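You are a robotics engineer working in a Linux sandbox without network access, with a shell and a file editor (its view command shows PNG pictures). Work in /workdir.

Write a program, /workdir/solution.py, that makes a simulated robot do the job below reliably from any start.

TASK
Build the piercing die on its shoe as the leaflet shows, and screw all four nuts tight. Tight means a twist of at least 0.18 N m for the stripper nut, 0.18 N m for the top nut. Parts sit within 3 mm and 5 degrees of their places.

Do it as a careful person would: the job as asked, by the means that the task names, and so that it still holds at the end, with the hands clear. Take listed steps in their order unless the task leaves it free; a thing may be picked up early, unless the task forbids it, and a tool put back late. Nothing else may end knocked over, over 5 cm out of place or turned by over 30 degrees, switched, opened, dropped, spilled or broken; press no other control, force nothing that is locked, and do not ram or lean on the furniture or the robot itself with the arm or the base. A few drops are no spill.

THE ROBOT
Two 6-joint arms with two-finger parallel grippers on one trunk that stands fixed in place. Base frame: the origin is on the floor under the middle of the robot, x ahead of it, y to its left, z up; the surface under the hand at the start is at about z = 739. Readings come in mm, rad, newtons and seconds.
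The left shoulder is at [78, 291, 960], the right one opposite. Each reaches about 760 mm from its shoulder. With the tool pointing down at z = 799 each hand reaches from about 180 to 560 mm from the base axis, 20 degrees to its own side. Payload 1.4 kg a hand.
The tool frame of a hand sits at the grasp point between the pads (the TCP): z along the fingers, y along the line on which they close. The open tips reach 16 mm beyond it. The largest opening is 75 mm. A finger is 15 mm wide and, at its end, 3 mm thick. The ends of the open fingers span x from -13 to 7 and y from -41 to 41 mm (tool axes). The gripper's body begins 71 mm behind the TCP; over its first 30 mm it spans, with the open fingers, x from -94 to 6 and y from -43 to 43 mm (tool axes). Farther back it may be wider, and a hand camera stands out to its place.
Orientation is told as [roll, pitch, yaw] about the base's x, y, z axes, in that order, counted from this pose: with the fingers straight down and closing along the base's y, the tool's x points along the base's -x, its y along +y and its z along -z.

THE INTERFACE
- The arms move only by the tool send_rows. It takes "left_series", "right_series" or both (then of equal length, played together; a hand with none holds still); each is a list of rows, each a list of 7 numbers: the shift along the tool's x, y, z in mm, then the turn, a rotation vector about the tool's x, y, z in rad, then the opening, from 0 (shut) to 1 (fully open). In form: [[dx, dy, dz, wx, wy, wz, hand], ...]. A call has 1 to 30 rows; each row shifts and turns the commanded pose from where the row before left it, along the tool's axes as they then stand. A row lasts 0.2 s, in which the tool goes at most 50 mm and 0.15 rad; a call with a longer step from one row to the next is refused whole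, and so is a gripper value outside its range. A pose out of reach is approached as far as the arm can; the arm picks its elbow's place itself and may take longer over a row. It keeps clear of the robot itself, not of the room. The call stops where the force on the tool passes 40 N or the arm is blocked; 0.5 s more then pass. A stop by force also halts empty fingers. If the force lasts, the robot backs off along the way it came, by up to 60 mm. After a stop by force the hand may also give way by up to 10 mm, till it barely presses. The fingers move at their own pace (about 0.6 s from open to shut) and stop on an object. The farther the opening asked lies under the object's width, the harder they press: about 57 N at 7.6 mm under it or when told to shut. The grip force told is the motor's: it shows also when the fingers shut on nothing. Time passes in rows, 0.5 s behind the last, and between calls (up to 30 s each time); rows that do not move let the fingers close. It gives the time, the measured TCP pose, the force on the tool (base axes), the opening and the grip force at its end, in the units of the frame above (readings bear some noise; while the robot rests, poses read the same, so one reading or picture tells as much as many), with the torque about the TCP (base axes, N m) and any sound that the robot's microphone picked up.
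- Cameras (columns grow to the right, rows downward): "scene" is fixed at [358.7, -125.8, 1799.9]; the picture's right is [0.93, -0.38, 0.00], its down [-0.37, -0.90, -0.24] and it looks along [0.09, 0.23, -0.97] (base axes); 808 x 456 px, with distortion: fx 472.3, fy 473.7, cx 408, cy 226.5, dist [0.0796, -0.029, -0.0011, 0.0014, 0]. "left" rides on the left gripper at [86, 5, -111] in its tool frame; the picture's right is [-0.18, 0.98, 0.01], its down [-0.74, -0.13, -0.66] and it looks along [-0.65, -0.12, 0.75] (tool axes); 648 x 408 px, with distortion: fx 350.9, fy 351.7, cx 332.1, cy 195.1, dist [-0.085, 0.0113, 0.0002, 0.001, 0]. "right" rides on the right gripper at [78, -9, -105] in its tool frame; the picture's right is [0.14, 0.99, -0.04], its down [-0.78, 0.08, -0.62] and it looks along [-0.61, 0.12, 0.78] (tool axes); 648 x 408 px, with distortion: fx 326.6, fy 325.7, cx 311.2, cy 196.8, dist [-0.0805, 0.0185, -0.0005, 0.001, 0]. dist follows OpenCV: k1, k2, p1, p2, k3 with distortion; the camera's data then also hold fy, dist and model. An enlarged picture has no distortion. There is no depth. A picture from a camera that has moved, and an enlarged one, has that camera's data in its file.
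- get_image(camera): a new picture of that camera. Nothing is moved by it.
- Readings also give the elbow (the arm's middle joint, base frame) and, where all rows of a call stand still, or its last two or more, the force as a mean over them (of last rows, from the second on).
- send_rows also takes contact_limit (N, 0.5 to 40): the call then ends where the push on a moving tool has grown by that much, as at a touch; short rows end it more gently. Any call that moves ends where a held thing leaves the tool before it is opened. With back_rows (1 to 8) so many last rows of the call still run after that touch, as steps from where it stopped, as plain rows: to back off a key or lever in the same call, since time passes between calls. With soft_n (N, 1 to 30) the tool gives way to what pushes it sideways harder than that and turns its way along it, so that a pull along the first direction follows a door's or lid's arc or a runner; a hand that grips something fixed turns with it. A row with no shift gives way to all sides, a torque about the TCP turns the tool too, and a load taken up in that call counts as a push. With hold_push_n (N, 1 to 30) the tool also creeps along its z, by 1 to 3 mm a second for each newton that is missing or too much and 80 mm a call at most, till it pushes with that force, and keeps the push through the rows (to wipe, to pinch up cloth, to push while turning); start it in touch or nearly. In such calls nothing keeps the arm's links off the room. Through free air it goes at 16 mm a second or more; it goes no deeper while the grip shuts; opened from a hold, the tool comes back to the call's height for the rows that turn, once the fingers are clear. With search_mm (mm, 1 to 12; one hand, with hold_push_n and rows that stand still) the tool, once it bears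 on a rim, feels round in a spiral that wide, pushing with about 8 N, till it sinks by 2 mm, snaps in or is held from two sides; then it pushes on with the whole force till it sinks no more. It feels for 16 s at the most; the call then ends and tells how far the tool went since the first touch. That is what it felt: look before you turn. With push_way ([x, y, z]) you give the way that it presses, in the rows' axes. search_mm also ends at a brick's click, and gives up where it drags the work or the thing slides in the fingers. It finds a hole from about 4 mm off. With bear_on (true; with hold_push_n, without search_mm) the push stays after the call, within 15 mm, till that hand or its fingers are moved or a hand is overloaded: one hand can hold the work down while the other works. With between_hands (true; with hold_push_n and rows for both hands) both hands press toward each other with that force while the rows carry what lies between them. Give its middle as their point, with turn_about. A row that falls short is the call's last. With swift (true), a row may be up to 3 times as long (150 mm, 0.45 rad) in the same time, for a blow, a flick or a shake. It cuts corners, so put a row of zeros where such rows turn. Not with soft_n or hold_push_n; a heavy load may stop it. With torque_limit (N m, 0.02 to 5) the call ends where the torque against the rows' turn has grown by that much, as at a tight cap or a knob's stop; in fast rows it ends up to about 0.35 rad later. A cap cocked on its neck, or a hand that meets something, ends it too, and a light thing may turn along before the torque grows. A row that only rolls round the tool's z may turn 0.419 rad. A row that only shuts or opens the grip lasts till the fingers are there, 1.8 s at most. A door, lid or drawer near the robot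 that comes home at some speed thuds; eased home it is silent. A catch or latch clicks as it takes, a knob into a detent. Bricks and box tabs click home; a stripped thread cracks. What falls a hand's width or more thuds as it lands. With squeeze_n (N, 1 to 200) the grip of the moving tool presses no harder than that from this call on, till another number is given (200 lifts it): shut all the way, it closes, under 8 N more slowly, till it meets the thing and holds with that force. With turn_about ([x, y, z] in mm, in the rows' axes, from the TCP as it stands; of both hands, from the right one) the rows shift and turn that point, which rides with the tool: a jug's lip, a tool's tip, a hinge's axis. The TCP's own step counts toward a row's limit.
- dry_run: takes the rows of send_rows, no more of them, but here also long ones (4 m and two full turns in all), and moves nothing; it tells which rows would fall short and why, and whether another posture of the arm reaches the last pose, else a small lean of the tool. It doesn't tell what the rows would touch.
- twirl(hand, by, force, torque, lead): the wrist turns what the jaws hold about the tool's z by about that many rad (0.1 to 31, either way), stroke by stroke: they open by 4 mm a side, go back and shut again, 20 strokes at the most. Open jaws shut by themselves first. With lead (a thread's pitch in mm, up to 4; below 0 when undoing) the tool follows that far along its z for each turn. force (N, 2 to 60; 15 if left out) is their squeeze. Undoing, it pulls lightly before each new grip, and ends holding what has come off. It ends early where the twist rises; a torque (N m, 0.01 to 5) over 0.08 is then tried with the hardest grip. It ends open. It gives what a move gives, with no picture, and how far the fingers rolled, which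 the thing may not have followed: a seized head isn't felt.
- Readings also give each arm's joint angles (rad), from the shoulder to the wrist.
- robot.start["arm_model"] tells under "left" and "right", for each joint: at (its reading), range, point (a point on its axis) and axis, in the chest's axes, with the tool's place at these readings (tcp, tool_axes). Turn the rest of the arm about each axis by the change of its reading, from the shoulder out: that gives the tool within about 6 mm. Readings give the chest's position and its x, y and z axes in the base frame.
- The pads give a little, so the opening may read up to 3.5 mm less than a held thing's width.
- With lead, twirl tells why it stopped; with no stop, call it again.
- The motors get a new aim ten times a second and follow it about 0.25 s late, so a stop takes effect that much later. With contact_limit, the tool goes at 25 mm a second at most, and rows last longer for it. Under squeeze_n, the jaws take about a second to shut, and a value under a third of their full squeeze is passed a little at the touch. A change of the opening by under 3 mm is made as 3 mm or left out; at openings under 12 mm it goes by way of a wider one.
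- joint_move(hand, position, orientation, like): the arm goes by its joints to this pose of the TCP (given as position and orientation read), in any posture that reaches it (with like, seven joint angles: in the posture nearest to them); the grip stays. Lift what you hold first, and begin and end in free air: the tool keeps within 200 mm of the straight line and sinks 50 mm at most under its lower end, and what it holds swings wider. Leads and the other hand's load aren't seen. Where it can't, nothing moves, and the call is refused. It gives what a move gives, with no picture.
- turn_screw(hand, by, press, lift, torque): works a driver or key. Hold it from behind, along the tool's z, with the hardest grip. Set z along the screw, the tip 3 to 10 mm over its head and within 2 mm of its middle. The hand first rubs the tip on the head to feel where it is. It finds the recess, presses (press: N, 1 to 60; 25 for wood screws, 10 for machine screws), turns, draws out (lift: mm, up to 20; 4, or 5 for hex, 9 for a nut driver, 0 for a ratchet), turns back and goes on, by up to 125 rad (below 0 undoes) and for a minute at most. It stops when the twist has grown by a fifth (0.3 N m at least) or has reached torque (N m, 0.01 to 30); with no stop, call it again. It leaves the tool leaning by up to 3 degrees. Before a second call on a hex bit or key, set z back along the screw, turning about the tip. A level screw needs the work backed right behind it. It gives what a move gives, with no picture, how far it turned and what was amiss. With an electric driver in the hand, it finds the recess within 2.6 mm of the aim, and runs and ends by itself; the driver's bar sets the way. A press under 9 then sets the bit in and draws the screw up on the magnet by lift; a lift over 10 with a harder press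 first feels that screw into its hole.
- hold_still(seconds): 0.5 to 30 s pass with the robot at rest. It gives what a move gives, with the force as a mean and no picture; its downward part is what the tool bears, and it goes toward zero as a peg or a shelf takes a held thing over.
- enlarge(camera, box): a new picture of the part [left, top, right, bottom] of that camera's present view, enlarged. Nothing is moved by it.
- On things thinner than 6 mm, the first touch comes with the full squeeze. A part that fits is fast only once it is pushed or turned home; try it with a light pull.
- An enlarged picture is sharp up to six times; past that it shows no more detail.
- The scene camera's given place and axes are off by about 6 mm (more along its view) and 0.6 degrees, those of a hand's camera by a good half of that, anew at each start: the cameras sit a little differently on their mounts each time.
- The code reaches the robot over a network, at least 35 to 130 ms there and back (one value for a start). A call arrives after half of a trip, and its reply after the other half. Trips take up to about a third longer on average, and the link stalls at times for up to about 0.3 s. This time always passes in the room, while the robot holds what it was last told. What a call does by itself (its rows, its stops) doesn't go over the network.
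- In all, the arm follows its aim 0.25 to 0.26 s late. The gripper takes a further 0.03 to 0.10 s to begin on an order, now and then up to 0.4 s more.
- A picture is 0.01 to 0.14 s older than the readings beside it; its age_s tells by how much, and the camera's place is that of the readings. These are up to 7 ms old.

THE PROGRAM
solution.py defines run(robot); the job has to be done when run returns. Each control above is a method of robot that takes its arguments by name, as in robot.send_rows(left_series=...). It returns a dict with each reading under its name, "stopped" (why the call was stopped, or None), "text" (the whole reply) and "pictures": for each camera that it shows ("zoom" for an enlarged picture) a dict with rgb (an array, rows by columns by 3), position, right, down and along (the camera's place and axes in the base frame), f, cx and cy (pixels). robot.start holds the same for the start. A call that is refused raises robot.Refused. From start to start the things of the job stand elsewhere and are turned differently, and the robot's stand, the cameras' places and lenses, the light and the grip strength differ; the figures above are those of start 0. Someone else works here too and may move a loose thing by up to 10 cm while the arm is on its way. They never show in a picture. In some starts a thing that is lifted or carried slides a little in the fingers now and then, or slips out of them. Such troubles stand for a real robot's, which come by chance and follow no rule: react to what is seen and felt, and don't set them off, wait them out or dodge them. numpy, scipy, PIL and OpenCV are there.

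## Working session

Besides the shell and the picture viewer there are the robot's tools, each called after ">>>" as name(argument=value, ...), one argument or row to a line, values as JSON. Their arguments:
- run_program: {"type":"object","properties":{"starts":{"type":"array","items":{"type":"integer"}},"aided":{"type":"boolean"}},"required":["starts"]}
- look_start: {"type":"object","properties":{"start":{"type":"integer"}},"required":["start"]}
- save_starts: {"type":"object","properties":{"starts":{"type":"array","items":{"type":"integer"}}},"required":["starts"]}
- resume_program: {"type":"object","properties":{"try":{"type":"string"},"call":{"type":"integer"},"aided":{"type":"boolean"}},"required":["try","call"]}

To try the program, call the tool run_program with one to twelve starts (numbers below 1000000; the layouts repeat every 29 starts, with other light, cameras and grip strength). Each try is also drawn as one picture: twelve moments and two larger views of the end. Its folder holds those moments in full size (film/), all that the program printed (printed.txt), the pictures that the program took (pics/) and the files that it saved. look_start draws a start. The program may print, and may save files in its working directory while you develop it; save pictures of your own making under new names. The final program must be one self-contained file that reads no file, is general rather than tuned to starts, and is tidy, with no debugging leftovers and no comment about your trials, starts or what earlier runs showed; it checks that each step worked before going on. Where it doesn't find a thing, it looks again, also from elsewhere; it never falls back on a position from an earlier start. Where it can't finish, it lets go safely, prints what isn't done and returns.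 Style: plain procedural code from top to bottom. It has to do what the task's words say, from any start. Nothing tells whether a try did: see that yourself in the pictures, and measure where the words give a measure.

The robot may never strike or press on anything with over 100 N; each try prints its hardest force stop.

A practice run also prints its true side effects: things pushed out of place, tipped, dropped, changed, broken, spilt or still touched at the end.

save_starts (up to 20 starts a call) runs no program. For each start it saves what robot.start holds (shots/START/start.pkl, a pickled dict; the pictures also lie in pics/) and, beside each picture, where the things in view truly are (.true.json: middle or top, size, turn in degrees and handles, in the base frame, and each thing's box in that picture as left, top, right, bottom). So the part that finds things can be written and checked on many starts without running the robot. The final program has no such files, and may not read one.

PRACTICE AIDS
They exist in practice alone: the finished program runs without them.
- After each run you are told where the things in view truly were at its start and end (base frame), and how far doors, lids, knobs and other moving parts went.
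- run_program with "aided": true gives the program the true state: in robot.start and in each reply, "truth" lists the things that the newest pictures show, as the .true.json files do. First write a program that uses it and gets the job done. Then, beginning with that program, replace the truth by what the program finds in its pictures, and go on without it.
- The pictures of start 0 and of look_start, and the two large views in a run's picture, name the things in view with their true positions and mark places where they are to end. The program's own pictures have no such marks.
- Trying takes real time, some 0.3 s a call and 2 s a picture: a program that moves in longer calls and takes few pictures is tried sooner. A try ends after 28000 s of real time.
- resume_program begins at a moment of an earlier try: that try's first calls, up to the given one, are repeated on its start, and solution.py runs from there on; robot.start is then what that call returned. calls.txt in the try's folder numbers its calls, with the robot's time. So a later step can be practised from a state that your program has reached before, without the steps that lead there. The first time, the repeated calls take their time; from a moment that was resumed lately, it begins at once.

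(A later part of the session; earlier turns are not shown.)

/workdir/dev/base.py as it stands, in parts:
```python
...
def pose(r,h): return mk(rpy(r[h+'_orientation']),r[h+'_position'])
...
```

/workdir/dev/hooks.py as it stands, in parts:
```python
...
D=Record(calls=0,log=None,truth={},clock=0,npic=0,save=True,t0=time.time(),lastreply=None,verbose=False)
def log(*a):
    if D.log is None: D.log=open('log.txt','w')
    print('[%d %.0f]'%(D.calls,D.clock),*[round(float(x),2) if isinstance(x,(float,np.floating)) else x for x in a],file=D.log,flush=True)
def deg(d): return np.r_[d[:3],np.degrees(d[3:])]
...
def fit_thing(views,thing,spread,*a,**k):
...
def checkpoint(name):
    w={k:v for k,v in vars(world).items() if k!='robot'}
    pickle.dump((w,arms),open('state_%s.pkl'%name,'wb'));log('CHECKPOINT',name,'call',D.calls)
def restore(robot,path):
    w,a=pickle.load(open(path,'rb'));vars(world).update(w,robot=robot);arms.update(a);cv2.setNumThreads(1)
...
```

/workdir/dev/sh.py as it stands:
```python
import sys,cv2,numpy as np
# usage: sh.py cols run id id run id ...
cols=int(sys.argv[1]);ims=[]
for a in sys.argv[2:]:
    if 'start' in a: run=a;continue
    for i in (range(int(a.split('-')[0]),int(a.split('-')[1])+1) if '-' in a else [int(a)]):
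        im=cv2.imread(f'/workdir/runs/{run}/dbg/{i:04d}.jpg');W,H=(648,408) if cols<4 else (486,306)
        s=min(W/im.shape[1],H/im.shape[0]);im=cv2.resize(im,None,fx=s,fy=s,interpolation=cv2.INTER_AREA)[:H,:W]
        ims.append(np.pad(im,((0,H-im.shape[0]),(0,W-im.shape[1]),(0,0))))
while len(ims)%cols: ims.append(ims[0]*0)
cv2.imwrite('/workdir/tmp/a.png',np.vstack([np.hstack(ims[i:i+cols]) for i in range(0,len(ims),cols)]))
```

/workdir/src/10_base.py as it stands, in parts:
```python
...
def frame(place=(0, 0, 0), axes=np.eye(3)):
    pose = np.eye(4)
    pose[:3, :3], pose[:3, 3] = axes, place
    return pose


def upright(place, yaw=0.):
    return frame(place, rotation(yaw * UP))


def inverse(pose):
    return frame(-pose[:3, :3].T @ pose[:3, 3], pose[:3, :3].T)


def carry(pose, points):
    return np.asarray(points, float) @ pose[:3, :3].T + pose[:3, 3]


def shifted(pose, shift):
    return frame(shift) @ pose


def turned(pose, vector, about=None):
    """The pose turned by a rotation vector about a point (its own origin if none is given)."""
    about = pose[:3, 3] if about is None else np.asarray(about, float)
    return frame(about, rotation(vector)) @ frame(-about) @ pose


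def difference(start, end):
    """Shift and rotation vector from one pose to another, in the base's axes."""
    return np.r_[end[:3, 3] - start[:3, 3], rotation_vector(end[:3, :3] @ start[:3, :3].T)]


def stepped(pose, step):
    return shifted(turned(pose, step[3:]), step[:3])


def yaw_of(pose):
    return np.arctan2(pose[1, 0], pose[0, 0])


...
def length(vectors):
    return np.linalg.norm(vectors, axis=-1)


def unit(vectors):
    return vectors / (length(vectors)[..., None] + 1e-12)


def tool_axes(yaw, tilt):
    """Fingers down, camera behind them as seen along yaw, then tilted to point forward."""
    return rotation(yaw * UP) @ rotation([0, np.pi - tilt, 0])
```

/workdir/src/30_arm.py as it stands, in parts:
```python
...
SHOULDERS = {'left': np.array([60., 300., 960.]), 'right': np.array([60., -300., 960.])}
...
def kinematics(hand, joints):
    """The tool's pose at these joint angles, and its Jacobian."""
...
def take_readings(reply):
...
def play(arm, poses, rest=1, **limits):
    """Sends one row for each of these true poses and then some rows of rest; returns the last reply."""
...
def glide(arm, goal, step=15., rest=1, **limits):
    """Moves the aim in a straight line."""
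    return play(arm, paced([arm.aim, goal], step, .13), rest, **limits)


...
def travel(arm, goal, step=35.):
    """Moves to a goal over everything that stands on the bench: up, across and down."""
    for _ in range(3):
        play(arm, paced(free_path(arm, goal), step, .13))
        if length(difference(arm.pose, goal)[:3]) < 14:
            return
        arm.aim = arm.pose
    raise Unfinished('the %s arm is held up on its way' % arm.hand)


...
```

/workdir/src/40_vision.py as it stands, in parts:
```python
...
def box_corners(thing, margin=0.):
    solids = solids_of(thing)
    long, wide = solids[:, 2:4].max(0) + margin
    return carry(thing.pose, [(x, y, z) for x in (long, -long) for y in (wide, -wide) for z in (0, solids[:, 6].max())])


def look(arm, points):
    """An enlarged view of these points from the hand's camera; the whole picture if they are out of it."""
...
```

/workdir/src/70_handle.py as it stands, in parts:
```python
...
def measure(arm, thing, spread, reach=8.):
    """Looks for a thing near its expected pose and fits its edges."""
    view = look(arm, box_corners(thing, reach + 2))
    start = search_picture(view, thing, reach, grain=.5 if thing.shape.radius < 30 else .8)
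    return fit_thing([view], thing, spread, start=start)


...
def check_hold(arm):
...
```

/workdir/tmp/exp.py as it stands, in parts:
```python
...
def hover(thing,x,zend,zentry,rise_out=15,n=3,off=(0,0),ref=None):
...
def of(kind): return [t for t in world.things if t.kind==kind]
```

```bash
cd /workdir && python3 - <<'E'
exec(open('/workdir/dev/vis0.py').read())
for s in (7,):
    d=pickle.load(open(f'runs/009_start{s}/d.pkl','rb'))
    last=None
    for name in dict(d['fine']):
        P=np.array([r['left_position'] for n,r in d['fine'] if n==name]);
        if last is None:last=P[0]
        print('%9s'%name,*[''.join('%5.1f'%a for a in (P-last)[:,i])+' |' for i in range(3)]);last=P[-1]
    print(np.diff([r['clock'] for n,r in d['fine']])[::5])
E
sed -n 82,96p runs/013_start4/calls.txt | cut -c1-330
```

```text
     tiny   0.0  0.0  0.0  0.0  0.0  0.0  0.0  0.0  0.0  0.0 |   0.0  0.0  0.0  0.0  0.0  0.0  0.0  0.0  0.0  0.0 |   0.0  0.0  0.0  0.0  0.0  0.0  0.0  0.0  0.0  0.0 |
      z.2   0.0 -1.0 -2.1 -3.8 -3.2 -3.2 -3.2 -3.3 -2.9 -2.9 |   0.0 -0.6 -0.9  0.7  0.6  0.6  0.6  0.5  0.3  0.3 |   0.0 -1.3 -1.9 -5.1 -4.8 -4.8 -4.8 -5.2 -4.8 -4.8 |
    z.2x5  -0.9 -0.4 -0.3 -0.7  0.2  0.0 -1.6 -0.6 -0.5 -0.5 |   0.3  0.0  0.0  0.7  0.1 -0.1  0.4  0.6 -0.2  0.4 |  -2.7 -3.9 -3.9 -6.9 -6.1 -6.2 -9.5 -9.7-10.4-12.7 |
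      x.2   0.1  0.1  0.1  0.1 -0.5 -0.5 -0.7 -0.9 -0.9 -0.9 |  -0.4 -0.4 -0.4 -0.4  0.2  0.2 -0.3 -0.5 -0.5 -0.5 |   0.0  0.0  0.0  0.0 -0.1 -0.1 -0.2 -0.3 -0.3 -0.3 |
     x-.2   0.0 -1.4 -1.1 -0.3 -0.3 -0.3  1.0  1.0  1.0  2.9 |   0.0  0.0  0.3  0.4  0.4  0.4  0.3  0.3  0.3  0.1 |   0.0 -0.2 -0.3  0.4  0.4  0.4  1.2  1.2  1.2  2.7 |
      y.2   0.0  0.0  0.1  0.1 -2.4 -1.9 -1.8 -1.8 -0.7 -0.6 |   0.0  0.0  0.1  0.1  1.5  0.4  0.6  0.6  0.9  1.2 |   0.0  0.0  0.0  0.0 -2.0 -1.5 -1.6 -1.6 -1.1 -1.0 |
y-.2+rest  -0.9 -0.9 -0.9 -0.9 -0.9 -0.5 -0.5 -0.9 -0.9 -0.9 |   0.3  0.2  0.2  0.2  0.2 -0.7 -0.7 -0.9 -0.9 -1.7 |  -0.6 -0.8 -0.8 -0.8 -0.8 -0.1 -0.1 -0.4 -0.4 -0.6 |
     zero   0.0  0.0  0.0  0.0  0.0  0.0  0.0  0.0  0.0  0.0 |   0.0  0.0  0.0  0.0  0.0  0.0  0.0  0.0  0.0  0.0 |   0.0  0.0  0.0  0.0  0.0  0.0  0.0  0.0  0.0  0.0 |
[0.8 0.7 0.8 0.7 1.6 1.6 0.8 0.8 0.8 0.7 0.8 0.7 1.6 1.5 0.8 0.7]
82 109.9 s send_rows
83 110.0 s enlarge
84 110.1 s enlarge
85 111.5 s send_rows
86 112.5 s send_rows
87 113.5 s send_rows
88 113.6 s enlarge
89 114.6 s send_rows
90 115.7 s send_rows
91 116.7 s send_rows
92 116.8 s enlarge
93 134.6 s send_rows
94 134.7 s enlarge
95 136.1 s send_rows
96 137.8 s send_rows
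```

```bash
cd /workdir && cat > solution.py <<'E'
SRC='/workdir/src'
exec(open('/workdir/dev/hooks.py').read());exec(open('/workdir/tmp/exp.py').read())
@guarded
def run(robot):
    restore(robot,'/workdir/runs/011_start4/state_cal.pkl');take_readings(robot.start);D.quiet=1
    shoe=world.shoe;arm=arms['right']
    P=carry(shoe.pose,[0,0,75]);travel(arm,frame(P,tool_axes(yaw_of(shoe.pose),.1)))
    A=arm.aim.copy();shoe.pose=measure(arm,shoe,[4,4,3,.006,.006,.01],8).pose
    def rec(name,want):
        r=D.lastreply;q=np.array(r['right_joint angles']);q=np.array([q[0],q[1],q[3]-ELBOW_BEND,q[4],np.pi/2-q[5],-q[6]])
        f=fit_thing([look(arm,box_corners(shoe,5))],shoe,[9,9,9,.1,.1,.1],(4,2,1,.8))
        V=shoe.pose@inverse(f.pose)@arm.pose
        log('%8s'%name,'read',deg(difference(want,arm.pose)).round(1),'joint-read',difference(arm.reading,kinematics('right',q)[0])[:3].round(1),'vis-read',deg(difference(arm.pose,V)).round(1))
    for i in range(6):
        play(arm,[shifted(A,z*UP) for z in(4,8,8,5,2,0)],rest=1);rec('updown',A)
    take_readings(robot.hold_still(seconds=2));rec('wait',A)
    for i in range(5):
        play(arm,[shifted(A,z*UP) for z in(4,8,8,*np.linspace(8,0,17))],rest=1);rec('slow',A)
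    for i in range(5):
        play(arm,[shifted(A,a*np.array([np.cos(j*1.57),np.sin(j*1.57),np.cos(j*1.57+.8)])) for j,a in enumerate(np.linspace(4,0,25))],rest=1);rec('dither',A)
    for i in range(1,9):
        B=shifted(A,[.3*i,0,0]);play(arm,[B],rest=1);rec('x.3',B)
    for i in range(1,7):
        B=shifted(A,[2.4+.15*(i%2),0,0]);play(arm,[B],rest=1);rec('wig',B)
E
```

```text
(no output)
```

>>> resume_program(
  try="011_start4",
  call=68,
)

```text
start 4: the program ran to its end; ended at 178 s after 64 calls; force stops 0; side effects: none; picture: runs/014_start4/film.png
truly, at the start (base frame, mm): die shoe middle [427.0, 42.0, 755.0], turned 96.0 degrees; stripper plate middle [328.0, -196.0, 750.0], turned 60.0 degrees; punch plate middle [523.0, 45.0, 748.0], turned 94.0 degrees; backing plate middle [384.0, 267.0, 741.0], turned -107.0 degrees; die button middle [444.0, -175.0, 739.0], turned 21.0 degrees; strip guide middle [314.0, 115.0, 737.0], turned 12.0 degrees; guide pillar middle [586.0, 318.0, 784.0], turned 145.0 degrees; die spring middle [526.0, 491.0, 756.0], turned 158.0 degrees; headed punch middle [545.0, -127.0, 768.0], turned -109.0 degrees; die button middle [406.0, -117.0, 739.0], turned -174.0 degrees; strip guide middle [484.0, 347.0, 737.0], turned -67.0 degrees; guide pillar middle [585.0, 265.0, 784.0], turned 51.0 degrees; die spring middle [634.0, 78.0, 756.0], turned 178.0 degrees; headed punch middle [544.0, -176.0, 768.0], turned -78.0 degrees; stripper nut middle [517.0, 193.0, 738.0], turned 101.0 degrees; top nut middle [262.0, 275.0, 738.0], turned -151.0 degrees
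truly, at the end (base frame, mm): die shoe middle [427.0, 42.0, 755.0], turned 96.0 degrees; punch plate middle [523.0, 45.0, 748.0], turned 94.0 degrees; backing plate middle [384.0, 267.0, 741.0], turned -107.0 degrees; die button middle [444.0, -175.0, 739.0], turned 21.0 degrees; strip guide middle [314.0, 115.0, 737.0], turned 12.0 degrees; guide pillar middle [586.0, 318.0, 784.0], turned 145.0 degrees; die spring middle [526.0, 491.0, 756.0], turned 158.0 degrees; die button middle [406.0, -117.0, 739.0], turned -174.0 degrees; strip guide middle [484.0, 347.0, 737.0], turned -67.0 degrees; guide pillar middle [585.0, 265.0, 784.0], turned 51.0 degrees; die spring middle [634.0, 78.0, 756.0], turned 178.0 degrees; stripper nut middle [517.0, 193.0, 738.0], turned 101.0 degrees; top nut middle [262.0, 275.0, 738.0], turned -151.0 degrees; stripper nut middle [384.0, 174.0, 738.0], turned 162.0 degrees; top nut middle [312.0, -30.0, 738.0], turned 10.0 degrees; punch block middle [545.0, -151.0, 745.0], turned -92.0 degrees
```

```bash
cd /workdir && cat $(ls -d runs/*/ | tail -1)log.txt | cut -c1-220
```

```text
[4 96]   updown read [ 1.3 -1.7  2.  -0.3 -0.1 -0.7] joint-read [ 0.3 -0.6  0.1] vis-read [ 0.1  0.7  0.8  0.1 -0.1  0.1]
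[6 98]   updown read [ 0.6 -1.4 -0.6 -0.6  0.3 -0.6] joint-read [0.1 0.  0.1] vis-read [ 0.9  0.7 -0.5 -0.2  0.3  0.1]
[8 100]   updown read [ 0.7 -0.5 -1.4 -0.4  0.2 -0.5] joint-read [-0.3  0.3 -0.6] vis-read [ 1.5  0.4 -0.6 -0.2  0.3  0. ]
[10 102]   updown read [ 0.6 -1.6 -2.4 -0.7  0.4 -0.5] joint-read [0.3 0.3 0.4] vis-read [ 1.   0.9 -0.7 -0.3  0.4  0.1]
[12 104]   updown read [ 0.8 -1.8 -3.2 -0.7  0.4 -0.5] joint-read [ 0.6 -0.4  0.2] vis-read [ 0.5  1.2 -0.9 -0.3  0.4  0.1]
[14 106]   updown read [ 1.1 -2.  -3.2 -0.7  0.4 -0.6] joint-read [0.6 0.1 0.4] vis-read [ 0.4  1.4 -0.8 -0.3  0.4  0.2]
[16 109]     wait read [ 1.1 -1.9 -3.2 -0.7  0.4 -0.6] joint-read [0.6 0.  0.4] vis-read [ 0.3  1.4 -0.8 -0.3  0.3  0.2]
[18 114]     slow read [ 2.8  0.9  1.1 -0.2 -0.2 -0.5] joint-read [0.4 0.3 0.2] vis-read [ 1.3  0.9 -0.4 -0.2  0.4  0.1]
[20 119]     slow read [ 1.7  0.6  1.9 -0.2 -0.2 -0.5] joint-read [ 0.   0.5 -0.5] vis-read [ 1.4  0.8  0.2 -0.1  0.4  0.1]
[22 124]     slow read [-0.1 -0.1 -2.7 -0.6  0.3 -0.4] joint-read [-0.2  0.5  0.4] vis-read [ 2.1 -0.5 -1.1 -0.2  0.4 -0.1]
[24 128]     slow read [ 0.8  2.2  2.9 -0.1 -0.2 -0.3] joint-read [ 0.   0.3 -0.3] vis-read [ 2.4 -0.   0.2 -0.1  0.3 -0. ]
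[26 133]     slow read [-2.4  0.4 -2.7 -0.7  0.4 -0.2] joint-read [-0.2 -0.1 -0.2] vis-read [ 1.8 -0.7 -0.8 -0.1  0.2 -0.1]
[28 139]   dither read [-1.6  1.5 -3.3 -0.5  0.2 -0.1] joint-read [ 0.  -0.  -0.1] vis-read [ 1.   0.1 -1.  -0.   0.1  0.1]
[30 145]   dither read [-1.6  1.3 -3.  -0.6  0.3 -0.1] joint-read [-0.1 -0.  -0. ] vis-read [ 0.5  0.5 -1.2 -0.1  0.2  0.1]
[32 151]   dither read [ 0.8  4.   1.8  0.1 -0.3 -0.2] joint-read [0.1 0.  0.1] vis-read [ 1.5  1.3 -0.  -0.1  0.3  0.1]
[34 157]   dither read [-1.9  1.1 -2.4 -0.7  0.4 -0.1] joint-read [ 0.1  0.  -0.3] vis-read [ 0.7  1.1 -1.7 -0.   0.2  0.2]
[36 163]   dither read [ 0.3  2.4 -0.3 -0.2 -0.1 -0.2] joint-read [ 0.1 -0.4 -0.5] vis-read [ 1.2  0.6 -0.2 -0.1  0.4  0.1]
[38 164]      x.3 read [ 0.4  2.8  0.3 -0.  -0.2 -0.3] joint-read [ 0.4 -0.   0. ] vis-read [ 1.3  0.7 -0.  -0.1  0.4  0.1]
[40 165]      x.3 read [ 0.1  2.8  0.3 -0.  -0.2 -0.3] joint-read [ 0.4 -0.   0. ] vis-read [ 1.3  0.7  0.  -0.1  0.4  0.1]
[42 166]      x.3 read [ 1.8  4.3  2.5  0.2 -0.5 -0.3] joint-read [0.3 0.5 0.2] vis-read [ 1.6  1.8 -0.1 -0.1  0.4  0.2]
[44 167]      x.3 read [ 1.3  4.1  2.4  0.2 -0.4 -0.3] joint-read [0.1 0.3 0.3] vis-read [ 1.6  1.7 -0.1 -0.2  0.4  0.2]
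[46 168]      x.3 read [-0.6  2.5  0.2 -0.2 -0.1 -0.3] joint-read [-0.1  0.1  0.4] vis-read [ 1.5  1.4 -0.6 -0.2  0.4  0.2]
[48 169]      x.3 read [-0.9  2.5  0.2 -0.2 -0.1 -0.3] joint-read [-0.1  0.1  0.4] vis-read [ 1.5  1.4 -0.6 -0.2  0.4  0.2]
[50 170]      x.3 read [ 0.8  4.3  1.1  0.2 -0.5 -0.4] joint-read [0.3 0.1 0.4] vis-read [ 1.6  2.2 -0.4 -0.2  0.4  0.3]
[52 172]      x.3 read [ 0.5  4.3  1.1  0.2 -0.5 -0.4] joint-read [0.3 0.1 0.4] vis-read [ 1.6  2.2 -0.4 -0.2  0.4  0.3]
[54 173]      wig read [ 1.3  4.5  2.1  0.2 -0.5 -0.4] joint-read [-0.1  0.3  0. ] vis-read [ 2.   2.8 -0.3 -0.2  0.5  0.3]
[56 174]      wig read [ 0.   3.6  0.9  0.  -0.2 -0.4] joint-read [0.4 0.3 0.4] vis-read [ 1.9  2.6 -0.9 -0.3  0.5  0.3]
[58 175]      wig read [ 1.4  5.4  2.   0.3 -0.6 -0.4] joint-read [ 0.3 -0.   0.2] vis-read [ 2.5  3.   0.2 -0.3  0.5  0.3]
[60 176]      wig read [ 1.4  5.   2.7  0.2 -0.5 -0.4] joint-read [ 0.1  0.1 -0.2] vis-read [ 2.5  3.   0.3 -0.3  0.6  0.3]
[62 177]      wig read [ 1.2  5.   2.7  0.2 -0.5 -0.4] joint-read [ 0.1  0.1 -0.2] vis-read [ 2.5  3.   0.4 -0.3  0.6  0.3]
[64 178]      wig read [ 1.4  5.   2.7  0.2 -0.5 -0.4] joint-read [ 0.1  0.1 -0.2] vis-read [ 2.5  3.   0.4 -0.3  0.6  0.3]
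[64 178] end cpu 1.36 wall 71.37
```

```bash
cd /workdir && python3 - <<'E'
import re
p='src/30_arm.py';s=open(p).read()
s=s.replace("""        if length(difference(arm.pose, goal)[:3]) < 14:
            return
""","""        if length(difference(arm.pose, goal)[:3]) < 14:
            arm.aim = stepped(arm.aim, difference(arm.aim, arm.pose) / 2)
            return
""");open(p,'w').write(s)
E
cat >> tmp/exp.py <<'E'
def see(arm,ref,hold=True):
    f=measure(arm,ref,[4,4,3,.006,.006,.01],6)
    if f.share>.35 and f.count>40: ref.pose=f.pose
    if hold: check_hold(arm)
def peck(arm,A,press=6):
    side=np.cross(UP,unit((A[:3,3]-SHOULDERS[arm.hand])*[1,1,0]))
    cur=arm.aim;lift=lambda z:shifted(cur,(A[2,3]+z-cur[2,3])*UP)
    play(arm,[lift(0),lift(6),shifted(A,10*UP+3*side),shifted(A,10*UP+3*side),shifted(A,9*UP+1.5*side)]+[shifted(A,z*UP) for z in np.linspace(7,-press,6)],rest=0)
E
cat > solution.py <<'E'
SRC='/workdir/src'
exec(open('/workdir/dev/hooks.py').read());exec(open('/workdir/tmp/exp.py').read())
@guarded
def run(robot):
    restore(robot,'/workdir/runs/011_start4/state_cal.pkl');take_readings(robot.start)
    G=world.shoe.pose@inverse(upright([427,42,731],np.radians(96)))
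    for t in world.things[1:]: t.pose=G@t.pose
    D.quiet=1;rng=np.random.default_rng(0)
    t=of('die button')[0];shoe=world.shoe
    arm,g,E=hover(t,12,15,22,n=1);checkpoint('hover')
    for tilt in(0,.09,0,.09,0,.09):
        tw=tilt*arm.pose[:3,1]
        W=lambda: turned(E(0),tw)
        A=stepped(arm.aim,difference(arm.pose,W()@inverse(arm.hold)))
        for i in range(9):
            peck(arm,A);see(arm,shoe)
            m=difference(W(),t.pose);ray=t.pose[:3,3]-(arm.pose@arm.mount)[:3,3];m2=m[:3]-ray*(m[2]-tilt*2)/ray[2]
            log(tilt,i,'miss',deg(m).round(1),m2[:2].round(1),'F',arm.force.round(0),'hold',deg(difference(inverse(g.frame),arm.hold)).round(1))
            if m[2]<-2.5: break
            A=stepped(A,-np.r_[m2[:2]*(1 if i==0 else .7),0,m[3:]*.3])
        glide(arm,shifted(A,14*UP));glide(arm,shifted(arm.aim,np.r_[rng.normal(0,6,2),0]));see(arm,shoe)
    A=stepped(arm.aim,difference(arm.pose,shifted(E(0),22*shoe.pose[:3,1]-12*shoe.pose[:3,0])@inverse(arm.hold)))
    for d in(shoe.pose[:3,0],shoe.pose[:3,1]):
        glide(arm,shifted(A,10*UP));glide(arm,shifted(A,-6*UP),4);P=arm.pose.copy()
        for s in (0,3,6,9,12,15):
            glide(arm,shifted(A,-6*UP+s*d));log('slide',s,deg(difference(P,arm.pose)).round(1),arm.force.round(1))
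        glide(arm,shifted(arm.aim,16*UP))
E
```

```text
(no output)
```

>>> resume_program(
  try="011_start4",
  call=68,
)

```text
start 4: the program ran to its end; ended at 283 s after 193 calls; force stops 0; side effects: ds button is still touched; picture: runs/015_start4/film.png
truly, at the start (base frame, mm): die shoe middle [427.0, 42.0, 755.0], turned 96.0 degrees; stripper plate middle [328.0, -196.0, 750.0], turned 60.0 degrees; punch plate middle [523.0, 45.0, 748.0], turned 94.0 degrees; backing plate middle [384.0, 267.0, 741.0], turned -107.0 degrees; die button middle [444.0, -175.0, 739.0], turned 21.0 degrees; strip guide middle [314.0, 115.0, 737.0], turned 12.0 degrees; guide pillar middle [586.0, 318.0, 784.0], turned 145.0 degrees; die spring middle [526.0, 491.0, 756.0], turned 158.0 degrees; headed punch middle [545.0, -127.0, 768.0], turned -109.0 degrees; die button middle [406.0, -117.0, 739.0], turned -174.0 degrees; strip guide middle [484.0, 347.0, 737.0], turned -67.0 degrees; guide pillar middle [585.0, 265.0, 784.0], turned 51.0 degrees; die spring middle [634.0, 78.0, 756.0], turned 178.0 degrees; headed punch middle [544.0, -176.0, 768.0], turned -78.0 degrees; stripper nut middle [517.0, 193.0, 738.0], turned 101.0 degrees; top nut middle [262.0, 275.0, 738.0], turned -151.0 degrees
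truly, at the end (base frame, mm): die shoe middle [427.0, 42.0, 755.0], turned 96.0 degrees; stripper plate middle [328.0, -196.0, 750.0], turned 60.0 degrees; punch plate middle [523.0, 45.0, 748.0], turned 94.0 degrees; backing plate middle [384.0, 267.0, 741.0], turned -107.0 degrees; die button middle [390.0, 40.0, 769.0], turned -143.0 degrees; strip guide middle [314.0, 115.0, 737.0], turned 12.0 degrees; guide pillar middle [586.0, 318.0, 784.0], turned 145.0 degrees; die spring middle [526.0, 491.0, 756.0], turned 158.0 degrees; headed punch middle [545.0, -127.0, 768.0], turned -109.0 degrees; strip guide middle [484.0, 347.0, 737.0], turned -67.0 degrees; guide pillar middle [585.0, 265.0, 784.0], turned 51.0 degrees; die spring middle [634.0, 78.0, 756.0], turned 178.0 degrees; headed punch middle [544.0, -176.0, 768.0], turned -78.0 degrees; stripper nut middle [517.0, 193.0, 738.0], turned 101.0 degrees; top nut middle [262.0, 275.0, 738.0], turned -151.0 degrees; stripper nut middle [384.0, 174.0, 738.0], turned 162.0 degrees
```

```bash
cd /workdir && cat $(ls -d runs/*/ | tail -1)log.txt | cut -c1-220
```

```text
[0 0] GRASP die button right 5.54 0.0 19.49
[13 104] opening 18.3 force [ 1.3  0.6 -0.8] hold err [-0.15  0.02 -1.79 -0.06 -0.41  0.  ]
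[16 110]  miss [ 2.39 -1.96 11.44  0.15 -0.32  0.34]
[16 110] CHECKPOINT hover call 16
[19 113] 0 0 miss [-1.  -0.6 -1.3  0.7  0.1 -0.3] [-1.4  0. ] F [-1. -3. 10.] hold [-1.   0.1 -0.6 -0.4 -0.3 -0. ]
[22 116] 0 1 miss [ 0.4  0.9 -1.   0.7 -0.  -0.4] [0.1 1.4] F [ 3. -0. 11.] hold [-1.1  0.4 -0.9 -0.5 -0.4 -0. ]
[25 119] 0 2 miss [-0.6 -0.5 -1.3  0.2 -0.2 -0.1] [-1.1  0.3] F [-4. -4.  8.] hold [-1.3  0.3 -0.5 -0.7 -0.4 -0. ]
[28 122] 0 3 miss [-0.   0.2 -1.7  0.6 -0.1 -0.4] [-0.6  1.1] F [3. 1. 9.] hold [-1.4  0.4 -0.3 -0.8 -0.5 -0. ]
[31 125] 0 4 miss [-0.5 -1.6 -1.8 -0.3 -0.2 -0.1] [-1.2 -0.7] F [2. 2. 9.] hold [-1.7  0.5 -0.3 -0.9 -0.5 -0. ]
[34 128] 0 5 miss [ 1.2  0.3 -1.6 -0.2 -0.7 -0. ] [0.6 1.2] F [-3. -2.  5.] hold [-1.6  0.4 -0.2 -1.  -0.7 -0. ]
[37 131] 0 6 miss [ 0.2 -1.9 -1.5 -0.6 -0.6 -0.2] [-0.4 -1. ] F [-4. -4.  7.] hold [-1.7  0.6 -0.5 -1.1 -0.8 -0. ]
[40 134] 0 7 miss [ 1.2 -0.9 -2.5 -0.4 -0.9 -0.2] [0.3 0.5] F [-1. -2.  4.] hold [-1.6  0.4 -0.4 -1.2 -0.9  0. ]
[43 137] 0 8 miss [ 0.4 -1.8 -1.8  0.  -0.3 -0.2] [-0.2 -0.9] F [-0. -0.  7.] hold [-1.4  0.6  0.1 -1.3 -1.   0. ]
[50 142] 0.09 0 miss [ 0.3 -2.4  0.  -1.1 -0.4  0.2] [ 0.2 -2.3] F [-1. -2.  5.] hold [-0.7  0.4 -1.2 -1.  -0.7 -0. ]
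[53 146] 0.09 1 miss [-0.1  0.4 -1.7 -0.6  0.2  0.2] [-0.6  1.2] F [-1. -3.  4.] hold [-0.4  0.2 -0.8 -1.  -0.9  0. ]
[56 148] 0.09 2 miss [-0.1  0.4 -2.1  0.1 -0.   0.1] [-0.7  1.3] F [2. 1. 5.] hold [-0.8  0.2 -0.7 -1.  -0.9  0. ]
[59 152] 0.09 3 miss [ 0.1 -0.5 -1.3 -0.3  0.   0.1] [-0.4  0.2] F [-0.  0.  4.] hold [-1.2  0.5 -1.1 -1.  -1.   0. ]
[62 155] 0.09 4 miss [ 0.1 -0.  -1.7 -0.2  0.1  0.1] [-0.5  0.7] F [-4. -3.  6.] hold [-1.1  0.6 -1.  -0.9 -1.1  0. ]
[65 158] 0.09 5 miss [ 0.1  0.2 -1.9 -0.3 -0.   0.2] [-0.5  1.1] F [-5. -2.  4.] hold [-1.3  0.5 -1.2 -0.9 -1.2  0. ]
[68 161] 0.09 6 miss [ 0.1  0.2 -1.7 -0.1  0.1  0.1] [-0.4  1. ] F [ 1. -0.  5.] hold [-1.4  0.6 -1.1 -0.9 -1.2  0. ]
[71 164] 0.09 7 miss [-1.  -1.3  0.7  0.3  1.  -0.3] [-0.8 -1.5] F [ 2. -1.  8.] hold [-0.4  0.4 -1.4 -0.6 -1.1  0. ]
[74 167] 0.09 8 miss [ 0.4  0.  -1.4 -0.1  0.5  0.1] [-0.   0.7] F [-1. -0.  6.] hold [-0.6  0.4 -1.4 -0.6 -1.1  0. ]
[81 172] 0 0 miss [-1.6 -1.1 -0.5  0.1  0.5  0.8] [-1.7 -0.9] F [-1. -1.  8.] hold [-0.5  0.2 -0.9 -0.6 -1.   0. ]
[84 175] 0 1 miss [ 0.9 -0.5 -2.6 -0.   0.1  0.7] [-0.1  0.9] F [0. 0. 6.] hold [-1.1  0.4 -1.  -0.6 -0.9  0. ]
[91 181] 0.09 0 miss [ 1.1  1.5 -0.2 -0.7 -1.  -0.9] [1.  1.7] F [-1. -2.  1.] hold [-0.6  0.2 -1.4 -0.6 -1.1  0. ]
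[94 184] 0.09 1 miss [ 0.2  0.1 -1.  -0.5 -0.4 -0.7] [-0.2  0.6] F [2. 1. 4.] hold [-0.5  0.6 -1.4 -0.6 -1.2  0. ]
[97 187] 0.09 2 miss [-0.2 -0.5 -0.2 -0.5 -0.4 -0.6] [-0.3 -0.3] F [-5. -2.  0.] hold [-0.5  0.2 -1.4 -0.5 -1.2  0. ]
[100 190] 0.09 3 miss [ 0.8  0.5  0.8 -0.3 -0.4 -0.5] [1.  0.2] F [-2. -1.  0.] hold [-0.4  0.3 -1.6 -0.5 -1.1  0. ]
[103 193] 0.09 4 miss [-0.7  0.3 -0.4 -0.2  0.1 -0.2] [-0.9  0.6] F [-4. -3.  1.] hold [-0.7  0.5 -1.3 -0.5 -1.   0. ]
[106 196] 0.09 5 miss [-0.2  0.3 -0.3 -0.1 -0.2 -0.1] [-0.3  0.5] F [-0.  0.  1.] hold [-0.6  0.3 -1.4 -0.5 -1.1  0. ]
[109 199] 0.09 6 miss [ 0.   0.1 -0.2 -0.1 -0.2 -0.1] [-0.1  0.3] F [-1. -0.  1.] hold [-0.6  0.5 -1.5 -0.5 -1.2  0. ]
[112 202] 0.09 7 miss [ 0.9  0.3 -0.1 -0.3 -0.2 -0.1] [0.8 0.5] F [-2. -0.  1.] hold [-0.7  0.2 -1.4 -0.4 -1.2  0. ]
[115 205] 0.09 8 miss [-0.2 -0.4 -0.4 -0.1 -0.   0. ] [-0.4 -0.1] F [-2. -1.  0.] hold [-1.   0.5 -1.5 -0.4 -1.2  0. ]
[122 210] 0 0 miss [-5.1  0.1 -0.3  0.8  1.1  0.5] [-5.1  0.2] F [-4. -2.  7.] hold [-0.5  0.4 -1.5 -0.5 -1.2  0. ]
[125 214] 0 1 miss [ 0.6 -0.6 -1.7  0.1  0.6  0.3] [0.1 0.3] F [-5. -3.  4.] hold [-0.7  0.2 -1.3 -0.6 -1.2  0. ]
[128 217] 0 2 miss [-1.3 -2.7 -0.5  0.2  1.2  0.1] [-1.5 -2.4] F [ 3.  2. 10.] hold [-1.   0.4 -1.1 -0.6 -1.2  0. ]
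[131 220] 0 3 miss [ 2.8 -1.2 -0.9  0.4 -0.2  0.3] [ 2.5 -0.7] F [-1. -2.  5.] hold [-1.4  0.3 -0.7 -0.8 -1.1  0. ]
[134 223] 0 4 miss [ 1.  -0.5 -1.8  0.2 -0.1  0.2] [0.3 0.4] F [ 0. -0.  3.] hold [-1.8  0.6 -0.9 -0.9 -1.2  0. ]
[137 226] 0 5 miss [ 1.7  0.3 -1.5  0.4 -0.4  0.1] [1.2 1. ] F [-4. -4.  8.] hold [-1.6  0.3 -0.3 -1.  -1.2  0. ]
[140 229] 0 6 miss [ 1.3 -1.2 -3.2  0.1 -0.3  0.2] [0.1 0.4] F [ 0. -0.  6.] hold [-1.7  0.6 -0.2 -1.  -1.3  0. ]
[147 234] 0.09 0 miss [ 4.3 -2.4  0.1 -0.8 -1.  -1. ] [ 4.3 -2.4] F [-2. -0.  2.] hold [-0.8  0.5 -1.5 -0.8 -1.4  0. ]
[150 238] 0.09 1 miss [ 1.4  1.4 -0.1 -0.3 -0.7 -0.6] [1.3 1.5] F [ 0. -0.  1.] hold [-1.   0.7 -1.6 -0.7 -1.5  0. ]
[153 240] 0.09 2 miss [-1.7 -0.2  0.7  0.  -0.1 -0.6] [-1.5 -0.4] F [1. 1. 3.] hold [-0.4  0.4 -1.6 -0.5 -1.3  0. ]
[156 244] 0.09 3 miss [-0.5  1.   0.7  0.1  0.2 -0.4] [-0.3  0.8] F [ 0. -1. -1.] hold [-0.4  0.5 -1.8 -0.4 -1.1  0. ]
[159 246] 0.09 4 miss [-1.3  0.6  0.5 -0.   0.4 -0.4] [-1.3  0.4] F [-2. -0.  2.] hold [ 0.   0.3 -2.2 -0.3 -1.   0. ]
[162 250] 0.09 5 miss [ 1.  -0.3  0.8  0.3 -0.1 -0.2] [ 1.1 -0.6] F [0. 1. 1.] hold [-0.4  0.1 -2.  -0.4 -1.1  0. ]
[165 252] 0.09 6 miss [ 0.1 -0.5  0.5  0.   0.1 -0. ] [ 0.2 -0.7] F [0. 0. 1.] hold [-0.2  0.5 -1.8 -0.4 -1.2  0. ]
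[168 256] 0.09 7 miss [ 0.4 -0.2  0.1 -0.   0.2 -0. ] [ 0.4 -0.2] F [-1. -1.  1.] hold [-0.2  0.4 -1.7 -0.4 -1.2  0. ]
[171 258] 0.09 8 miss [ 0.5 -0.2  0.5  0.1  0.1  0.1] [ 0.6 -0.3] F [-1.  1.  1.] hold [-0.4  0.6 -1.9 -0.5 -1.2  0. ]
[178 266] slide 0 [-0.1  0.1  0.   0.1  0.1 -0. ] [ 0.4 -0.1  0.2]
[179 267] slide 3 [-1.4  2.9 -0.1  0.2 -0.  -0.1] [-3.4 -2.9  0.6]
[180 268] slide 6 [-1.7  6.8 -0.3  0.3 -0.2 -0.1] [-3.1 -2.7  0.9]
[181 269] slide 9 [-0.7 10.4  0.6  0.4 -0.4 -0. ] [-3.  -2.9  0. ]
[182 270] slide 12 [-1.1 13.1  0.4  0.4 -0.4 -0. ] [-4.3 -3.8 -0.1]
[183 271] slide 15 [-0.9 15.9 -0.6  0.5 -0.4 -0. ] [-2.7 -3.8  1.5]
[187 277] slide 0 [ 0.1  0.1  0.   0.  -0.1 -0. ] [-0.6 -0.2  0.7]
[188 278] slide 3 [-1.9  0.3 -0.6  0.3 -0.4  0.2] [3.8 2.4 4.5]
[189 279] slide 6 [-3.   1.2 -0.6  0.5 -0.6  0.4] [3.2 1.4 6.2]
[190 280] slide 9 [-3.8  0.9 -0.8  0.9 -1.   0.3] [3.2 1.9 6. ]
[191 280] slide 12 [-5.8  1.2 -0.5  0.9 -1.1  0.6] [3.4 0.7 4.1]
[192 282] slide 15 [-8.8  0.9 -0.2  1.  -1.2  0.7] [3.9 1.3 3.7]
[193 283] end cpu 4.09 wall 285.11
```

```bash
cd /workdir && ls runs/015_start4/pics/*.png | sed -n '14,30p' | xargs -n1 basename | tr '\n' ' '; python3 dev/sh.py 3 013_start4 3 4 8 9 27 52
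```

```text
116_zoom.png 119_zoom.png 120_zoom.png 122_zoom.png 123_zoom.png 126_zoom.png 127_zoom.png 129_zoom.png 130_zoom.png 132_zoom.png 133_zoom.png 137_zoom.png 138_zoom.png 140_zoom.png 141_zoom.png 143_zoom.png 144_zoom.png 
```

View /workdir/tmp/a.png

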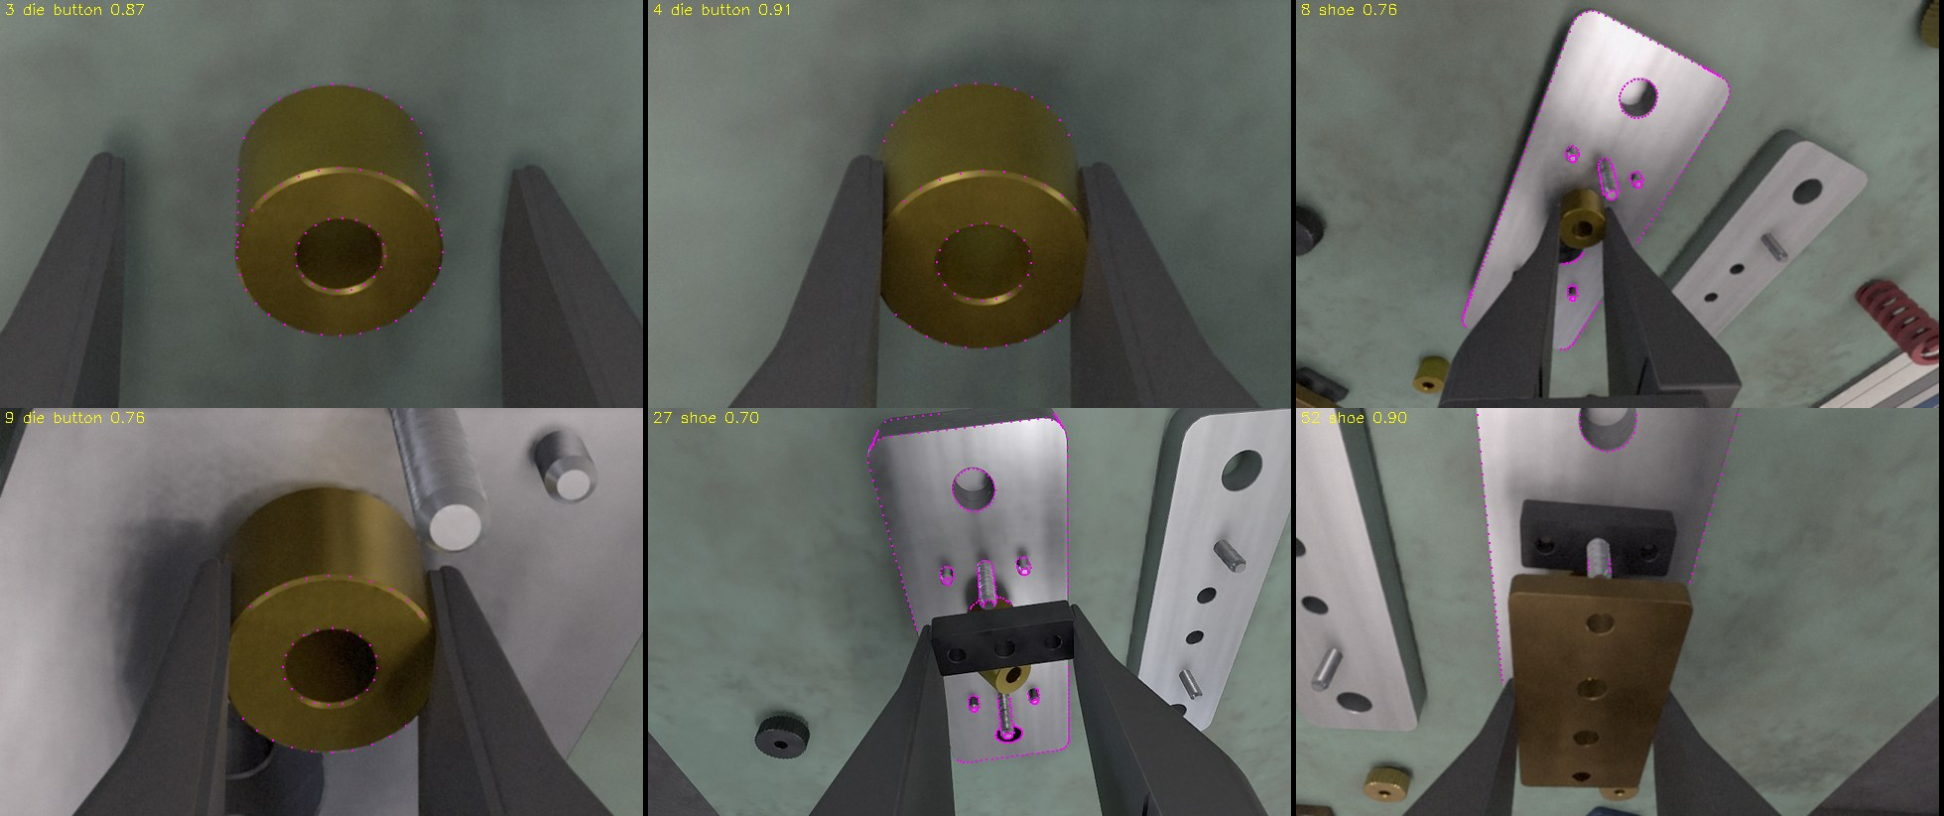

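```bash
cd /workdir && cat > solution.py <<'E'
SRC='/workdir/src'
exec(open('/workdir/dev/hooks.py').read());exec(open('/workdir/tmp/exp.py').read())
@guarded
def run(robot):
    restore(robot,'/workdir/runs/015_start4/state_hover.pkl');take_readings(robot.start)
    D.quiet=1;rng=np.random.default_rng(0)
    arm=arms['right'];t=arm.held;shoe=world.shoe;k=world.scale;yaw=yaw_of(t.pose)
    E=lambda:upright(carry(shoe.pose,[12*k,0,22*k]),yaw)
    for tilt in(0,.09,0,.09,0,.09,.13,.13,-.09,-.09):
        tw=tilt*arm.pose[:3,1]
        W=lambda: turned(E(),tw)
        A=stepped(arm.aim,difference(arm.pose,W()@inverse(arm.hold)))
        for i in range(5):
            peck(arm,A,4);tr=[]
            for j in range(9):
                z=difference(W(),t.pose)[2];tr.append('%.1f/%.0f'%(z,arm.force[2]))
                if arm.force[2]>12: break
                glide(arm,shifted(arm.aim,-2*UP),rest=0)
            A=shifted(A,(arm.aim[2,3]+9-A[2,3])*UP)
            see(arm,shoe,False)
            m=difference(W(),t.pose)
            log(tilt,i,'miss',deg(m).round(1),*tr)
            if m[2]<-4: break
            A=stepped(A,-np.r_[m[:2]*(1 if i==0 else .7),0,m[3:]*.3])
        glide(arm,shifted(A,20*UP));glide(arm,shifted(arm.aim,np.r_[rng.normal(0,6,2),-8]));see(arm,shoe,False)
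E
```

```text
(no output)
```

>>> resume_program(
  try="015_start4",
  call=84,
)

```text
start 4: the program ran to its end; ended at 343 s after 229 calls; force stops 0; side effects: ds button is still touched; picture: runs/016_start4/film.png
truly, at the start (base frame, mm): die shoe middle [427.0, 42.0, 755.0], turned 96.0 degrees; stripper plate middle [328.0, -196.0, 750.0], turned 60.0 degrees; punch plate middle [523.0, 45.0, 748.0], turned 94.0 degrees; backing plate middle [384.0, 267.0, 741.0], turned -107.0 degrees; die button middle [444.0, -175.0, 739.0], turned 21.0 degrees; strip guide middle [314.0, 115.0, 737.0], turned 12.0 degrees; guide pillar middle [586.0, 318.0, 784.0], turned 145.0 degrees; die spring middle [526.0, 491.0, 756.0], turned 158.0 degrees; headed punch middle [545.0, -127.0, 768.0], turned -109.0 degrees; die button middle [406.0, -117.0, 739.0], turned -174.0 degrees; strip guide middle [484.0, 347.0, 737.0], turned -67.0 degrees; guide pillar middle [585.0, 265.0, 784.0], turned 51.0 degrees; die spring middle [634.0, 78.0, 756.0], turned 178.0 degrees; headed punch middle [544.0, -176.0, 768.0], turned -78.0 degrees; stripper nut middle [517.0, 193.0, 738.0], turned 101.0 degrees; top nut middle [262.0, 275.0, 738.0], turned -151.0 degrees
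truly, at the end (base frame, mm): die shoe middle [426.0, 37.0, 755.0], turned 96.0 degrees; stripper plate middle [328.0, -196.0, 750.0], turned 60.0 degrees; punch plate middle [523.0, 45.0, 748.0], turned 94.0 degrees; backing plate middle [384.0, 267.0, 741.0], turned -107.0 degrees; die button middle [425.0, 48.0, 759.0], turned -143.0 degrees; strip guide middle [314.0, 115.0, 737.0], turned 12.0 degrees; guide pillar middle [586.0, 318.0, 784.0], turned 145.0 degrees; die spring middle [526.0, 491.0, 756.0], turned 158.0 degrees; headed punch middle [545.0, -127.0, 768.0], turned -109.0 degrees; die button middle [406.0, -117.0, 739.0], turned -174.0 degrees; strip guide middle [484.0, 347.0, 737.0], turned -67.0 degrees; guide pillar middle [585.0, 265.0, 784.0], turned 51.0 degrees; die spring middle [634.0, 78.0, 756.0], turned 178.0 degrees; headed punch middle [544.0, -176.0, 768.0], turned -78.0 degrees; stripper nut middle [517.0, 193.0, 738.0], turned 101.0 degrees; top nut middle [262.0, 275.0, 738.0], turned -151.0 degrees
EXC Refused: row 3 steps farther than a row can; nothing moved
```

```bash
cd /workdir && cat $(ls -d runs/*/ | tail -1)log.txt | cut -c1-220
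```

```text
[5 115] 0 0 miss [-1.6  1.  -0.5  0.2  0.6 -0.2] -0.9/9 -1.4/7 -1.7/10 -2.0/15
[11 121] 0 1 miss [-0.9  1.1 -0.6  0.4  0.6 -0.3] 0.2/4 0.1/8 -0.1/11 -0.7/12 -1.1/12
[16 127] 0 2 miss [ 0.4 -0.3 -4.4 -0.   0.2 -0.3] -1.7/6 -2.4/9 -3.5/11 -4.2/12
[29 139] 0.09 0 miss [ 4.3 -0.2  0.5  0.9  0.6 -0.7] 4.2/1 2.0/0 -0.1/-0 -0.9/2 -2.2/1 -2.5/4 -2.9/5 -3.1/7 -3.5/14
[35 145] 0.09 1 miss [-0.2  1.2 -1.1  0.7  0.5  0.1] -0.3/8 -0.6/7 -1.1/7 -1.6/10 -1.7/13
[39 150] 0.09 2 miss [-0.1  0.7 -1.4  0.8  0.5  0.1] -0.1/8 -0.5/9 -1.1/13
[44 155] 0.09 3 miss [ 0.1  0.7 -1.6  0.8  0.3 -0. ] -0.6/6 -0.8/7 -1.3/11 -1.9/14
[49 160] 0.09 4 miss [ 0.1  0.5 -1.6  0.5  0.2  0.1] -0.6/7 -1.0/8 -1.4/10 -1.9/16
[58 169] 0 0 miss [-0.1  1.2 -0.7  0.1  0.6  0.4] -1.0/4 -1.3/5 -1.6/7 -2.2/10 -2.5/12
[63 174] 0 1 miss [ 0.7  1.3 -0.5  0.5  0.6  0.2] 0.5/8 -0.3/9 -0.7/11 -0.9/17
[66 178] 0 2 miss [-0.6 -1.9 -0.5 -0.1  0.3  0. ] 0.7/8 0.2/12
[74 186] 0 3 miss [ 0.4 -0.1 -4.8 -0.2  0.3  0.1] 0.2/3 -1.3/5 -2.4/6 -3.2/8 -3.7/10 -4.7/11 -5.1/13
[85 196] 0.09 0 miss [ 2.   5.4  0.2  1.2  0.4 -0.9] 1.6/2 -1.4/0 -1.8/4 -2.1/6 -2.6/7 -2.7/10 -3.1/14
[90 201] 0.09 1 miss [-0.6  1.7 -1.2  1.5  0.5 -0.6] 0.2/6 0.1/8 -0.9/10 -1.3/13
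[94 206] 0.09 2 miss [-1.  -0.9  0.1  0.8  0.3 -0.5] 1.1/7 0.6/10 0.3/13
[101 213] 0.09 3 miss [ 0.3  0.  -4.3  0.3  0.2 -0.3] 0.0/5 -1.0/6 -2.0/7 -2.9/9 -3.7/10 -4.4/13
[109 221] 0 0 miss [-1.6  1.3 -1.1  1.4  1.7  0.2] -1.5/4 -2.1/7 -2.4/7 -2.6/13
[113 225] 0 1 miss [-0.6 -3.2 -0.6 -0.   0.9  0.4] 0.1/6 -0.2/8 -0.7/13
[119 231] 0 2 miss [ 1.4  0.1 -0.5  0.3  0.4  0.2] 0.3/3 -0.1/9 -0.4/9 -0.7/11 -1.0/13
[124 236] 0 3 miss [-1.1  1.8 -0.6  0.4  0.6 -0.2] 0.0/8 -0.5/11 -0.8/10 -0.9/14
[131 243] 0 4 miss [ 0.2 -0.2 -4.9 -0.   0.3 -0.3] -0.8/5 -2.0/7 -2.5/7 -3.6/10 -4.2/11 -4.9/15
[143 255] 0.09 0 miss [-1.2 -3.  -0.2 -0.6  1.3 -0.4] 2.5/-0 0.2/1 -2.1/2 -2.3/4 -2.5/5 -3.1/9 -3.5/11 -3.9/14
[149 261] 0.09 1 miss [-1.8  2.2 -0.8  0.2  1.3 -0.1] 0.3/4 -0.3/8 -0.6/10 -1.1/12 -1.3/16
[152 265] 0.09 2 miss [-2.5  0.3 -0.1  0.1  0.9 -0. ] 0.6/11 0.5/14
[157 270] 0.09 3 miss [ 1.6 -0.8  0.  -0.4  0.7  0.1] 0.4/6 0.0/8 -0.2/11 -0.5/17
[163 276] 0.09 4 miss [-0.4  0.7 -1.5  0.2  0.9  0.1] 0.1/7 -0.3/9 -0.6/10 -1.3/12 -1.8/15
[174 286] 0.13 0 miss [-0.5  1.4 -1.9  0.6  0.4 -0.2] -0.5/1 -1.6/1 -2.5/4 -3.1/6 -3.5/7 -4.3/9 -4.5/12
[179 292] 0.13 1 miss [-0.9  1.9 -2.   0.4  0.3 -0.2] -0.4/8 -1.1/8 -1.5/10 -2.1/12
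[183 296] 0.13 2 miss [ 0.   0.6 -2.1  0.3  0.4 -0.2] -1.4/7 -2.0/11 -2.3/12
[189 302] 0.13 3 miss [-0.2  0.3 -2.3  0.3  0.3 -0.2] -0.7/8 -1.1/7 -1.7/10 -2.1/11 -2.6/15
[194 307] 0.13 4 miss [-0.1  0.3 -4.1  0.5  0.3 -0.1] -1.8/9 -1.9/8 -2.6/12 -3.8/14
[204 318] 0.13 0 miss [-0.2  3.7 -0.6  0.5  0.1 -0.3] -0.3/1 -1.1/0 -2.3/6 -2.8/7 -3.2/9 -3.4/12
[209 323] 0.13 1 miss [-1.4  3.  -1.6  1.   0.5 -0.6] 0.2/4 -0.5/7 -0.8/8 -1.2/12
[215 329] 0.13 2 miss [ 0.1  0.4 -2.4  1.   0.3 -0.4] -0.7/4 -1.1/7 -2.3/10 -2.7/11 -3.1/15
[219 333] 0.13 3 miss [-0.2  0.5 -2.4  0.4  0.3 -0.3] -1.1/6 -1.7/10 -2.2/12
[225 339] 0.13 4 miss [ 0.1  0.  -3.9  0.4  0.3 -0.3] -1.6/7 -2.5/10 -2.9/11 -3.3/10 -4.3/13
[229 342] Traceback (most recent call last):
  File "<string>", line 73, in run
  File "solution.py", line 14, in run
    peck(arm,A,4);tr=[]
    ~~~~^^^^^^^^^
  File "<string>", line 39, in peck
  File "/workdir/src/30_arm.py", line 87, in play
    reply = world.robot.send_rows(**{arm.hand + '_series': rows[first:first + 30]}, **limits)
  File "<string>", line 17, in f
           ~~~~~~~~~~~~^^
Refused: row 3 steps farther than a row can; nothing moved

[229 342] end cpu 2.2 wall 394.09
```

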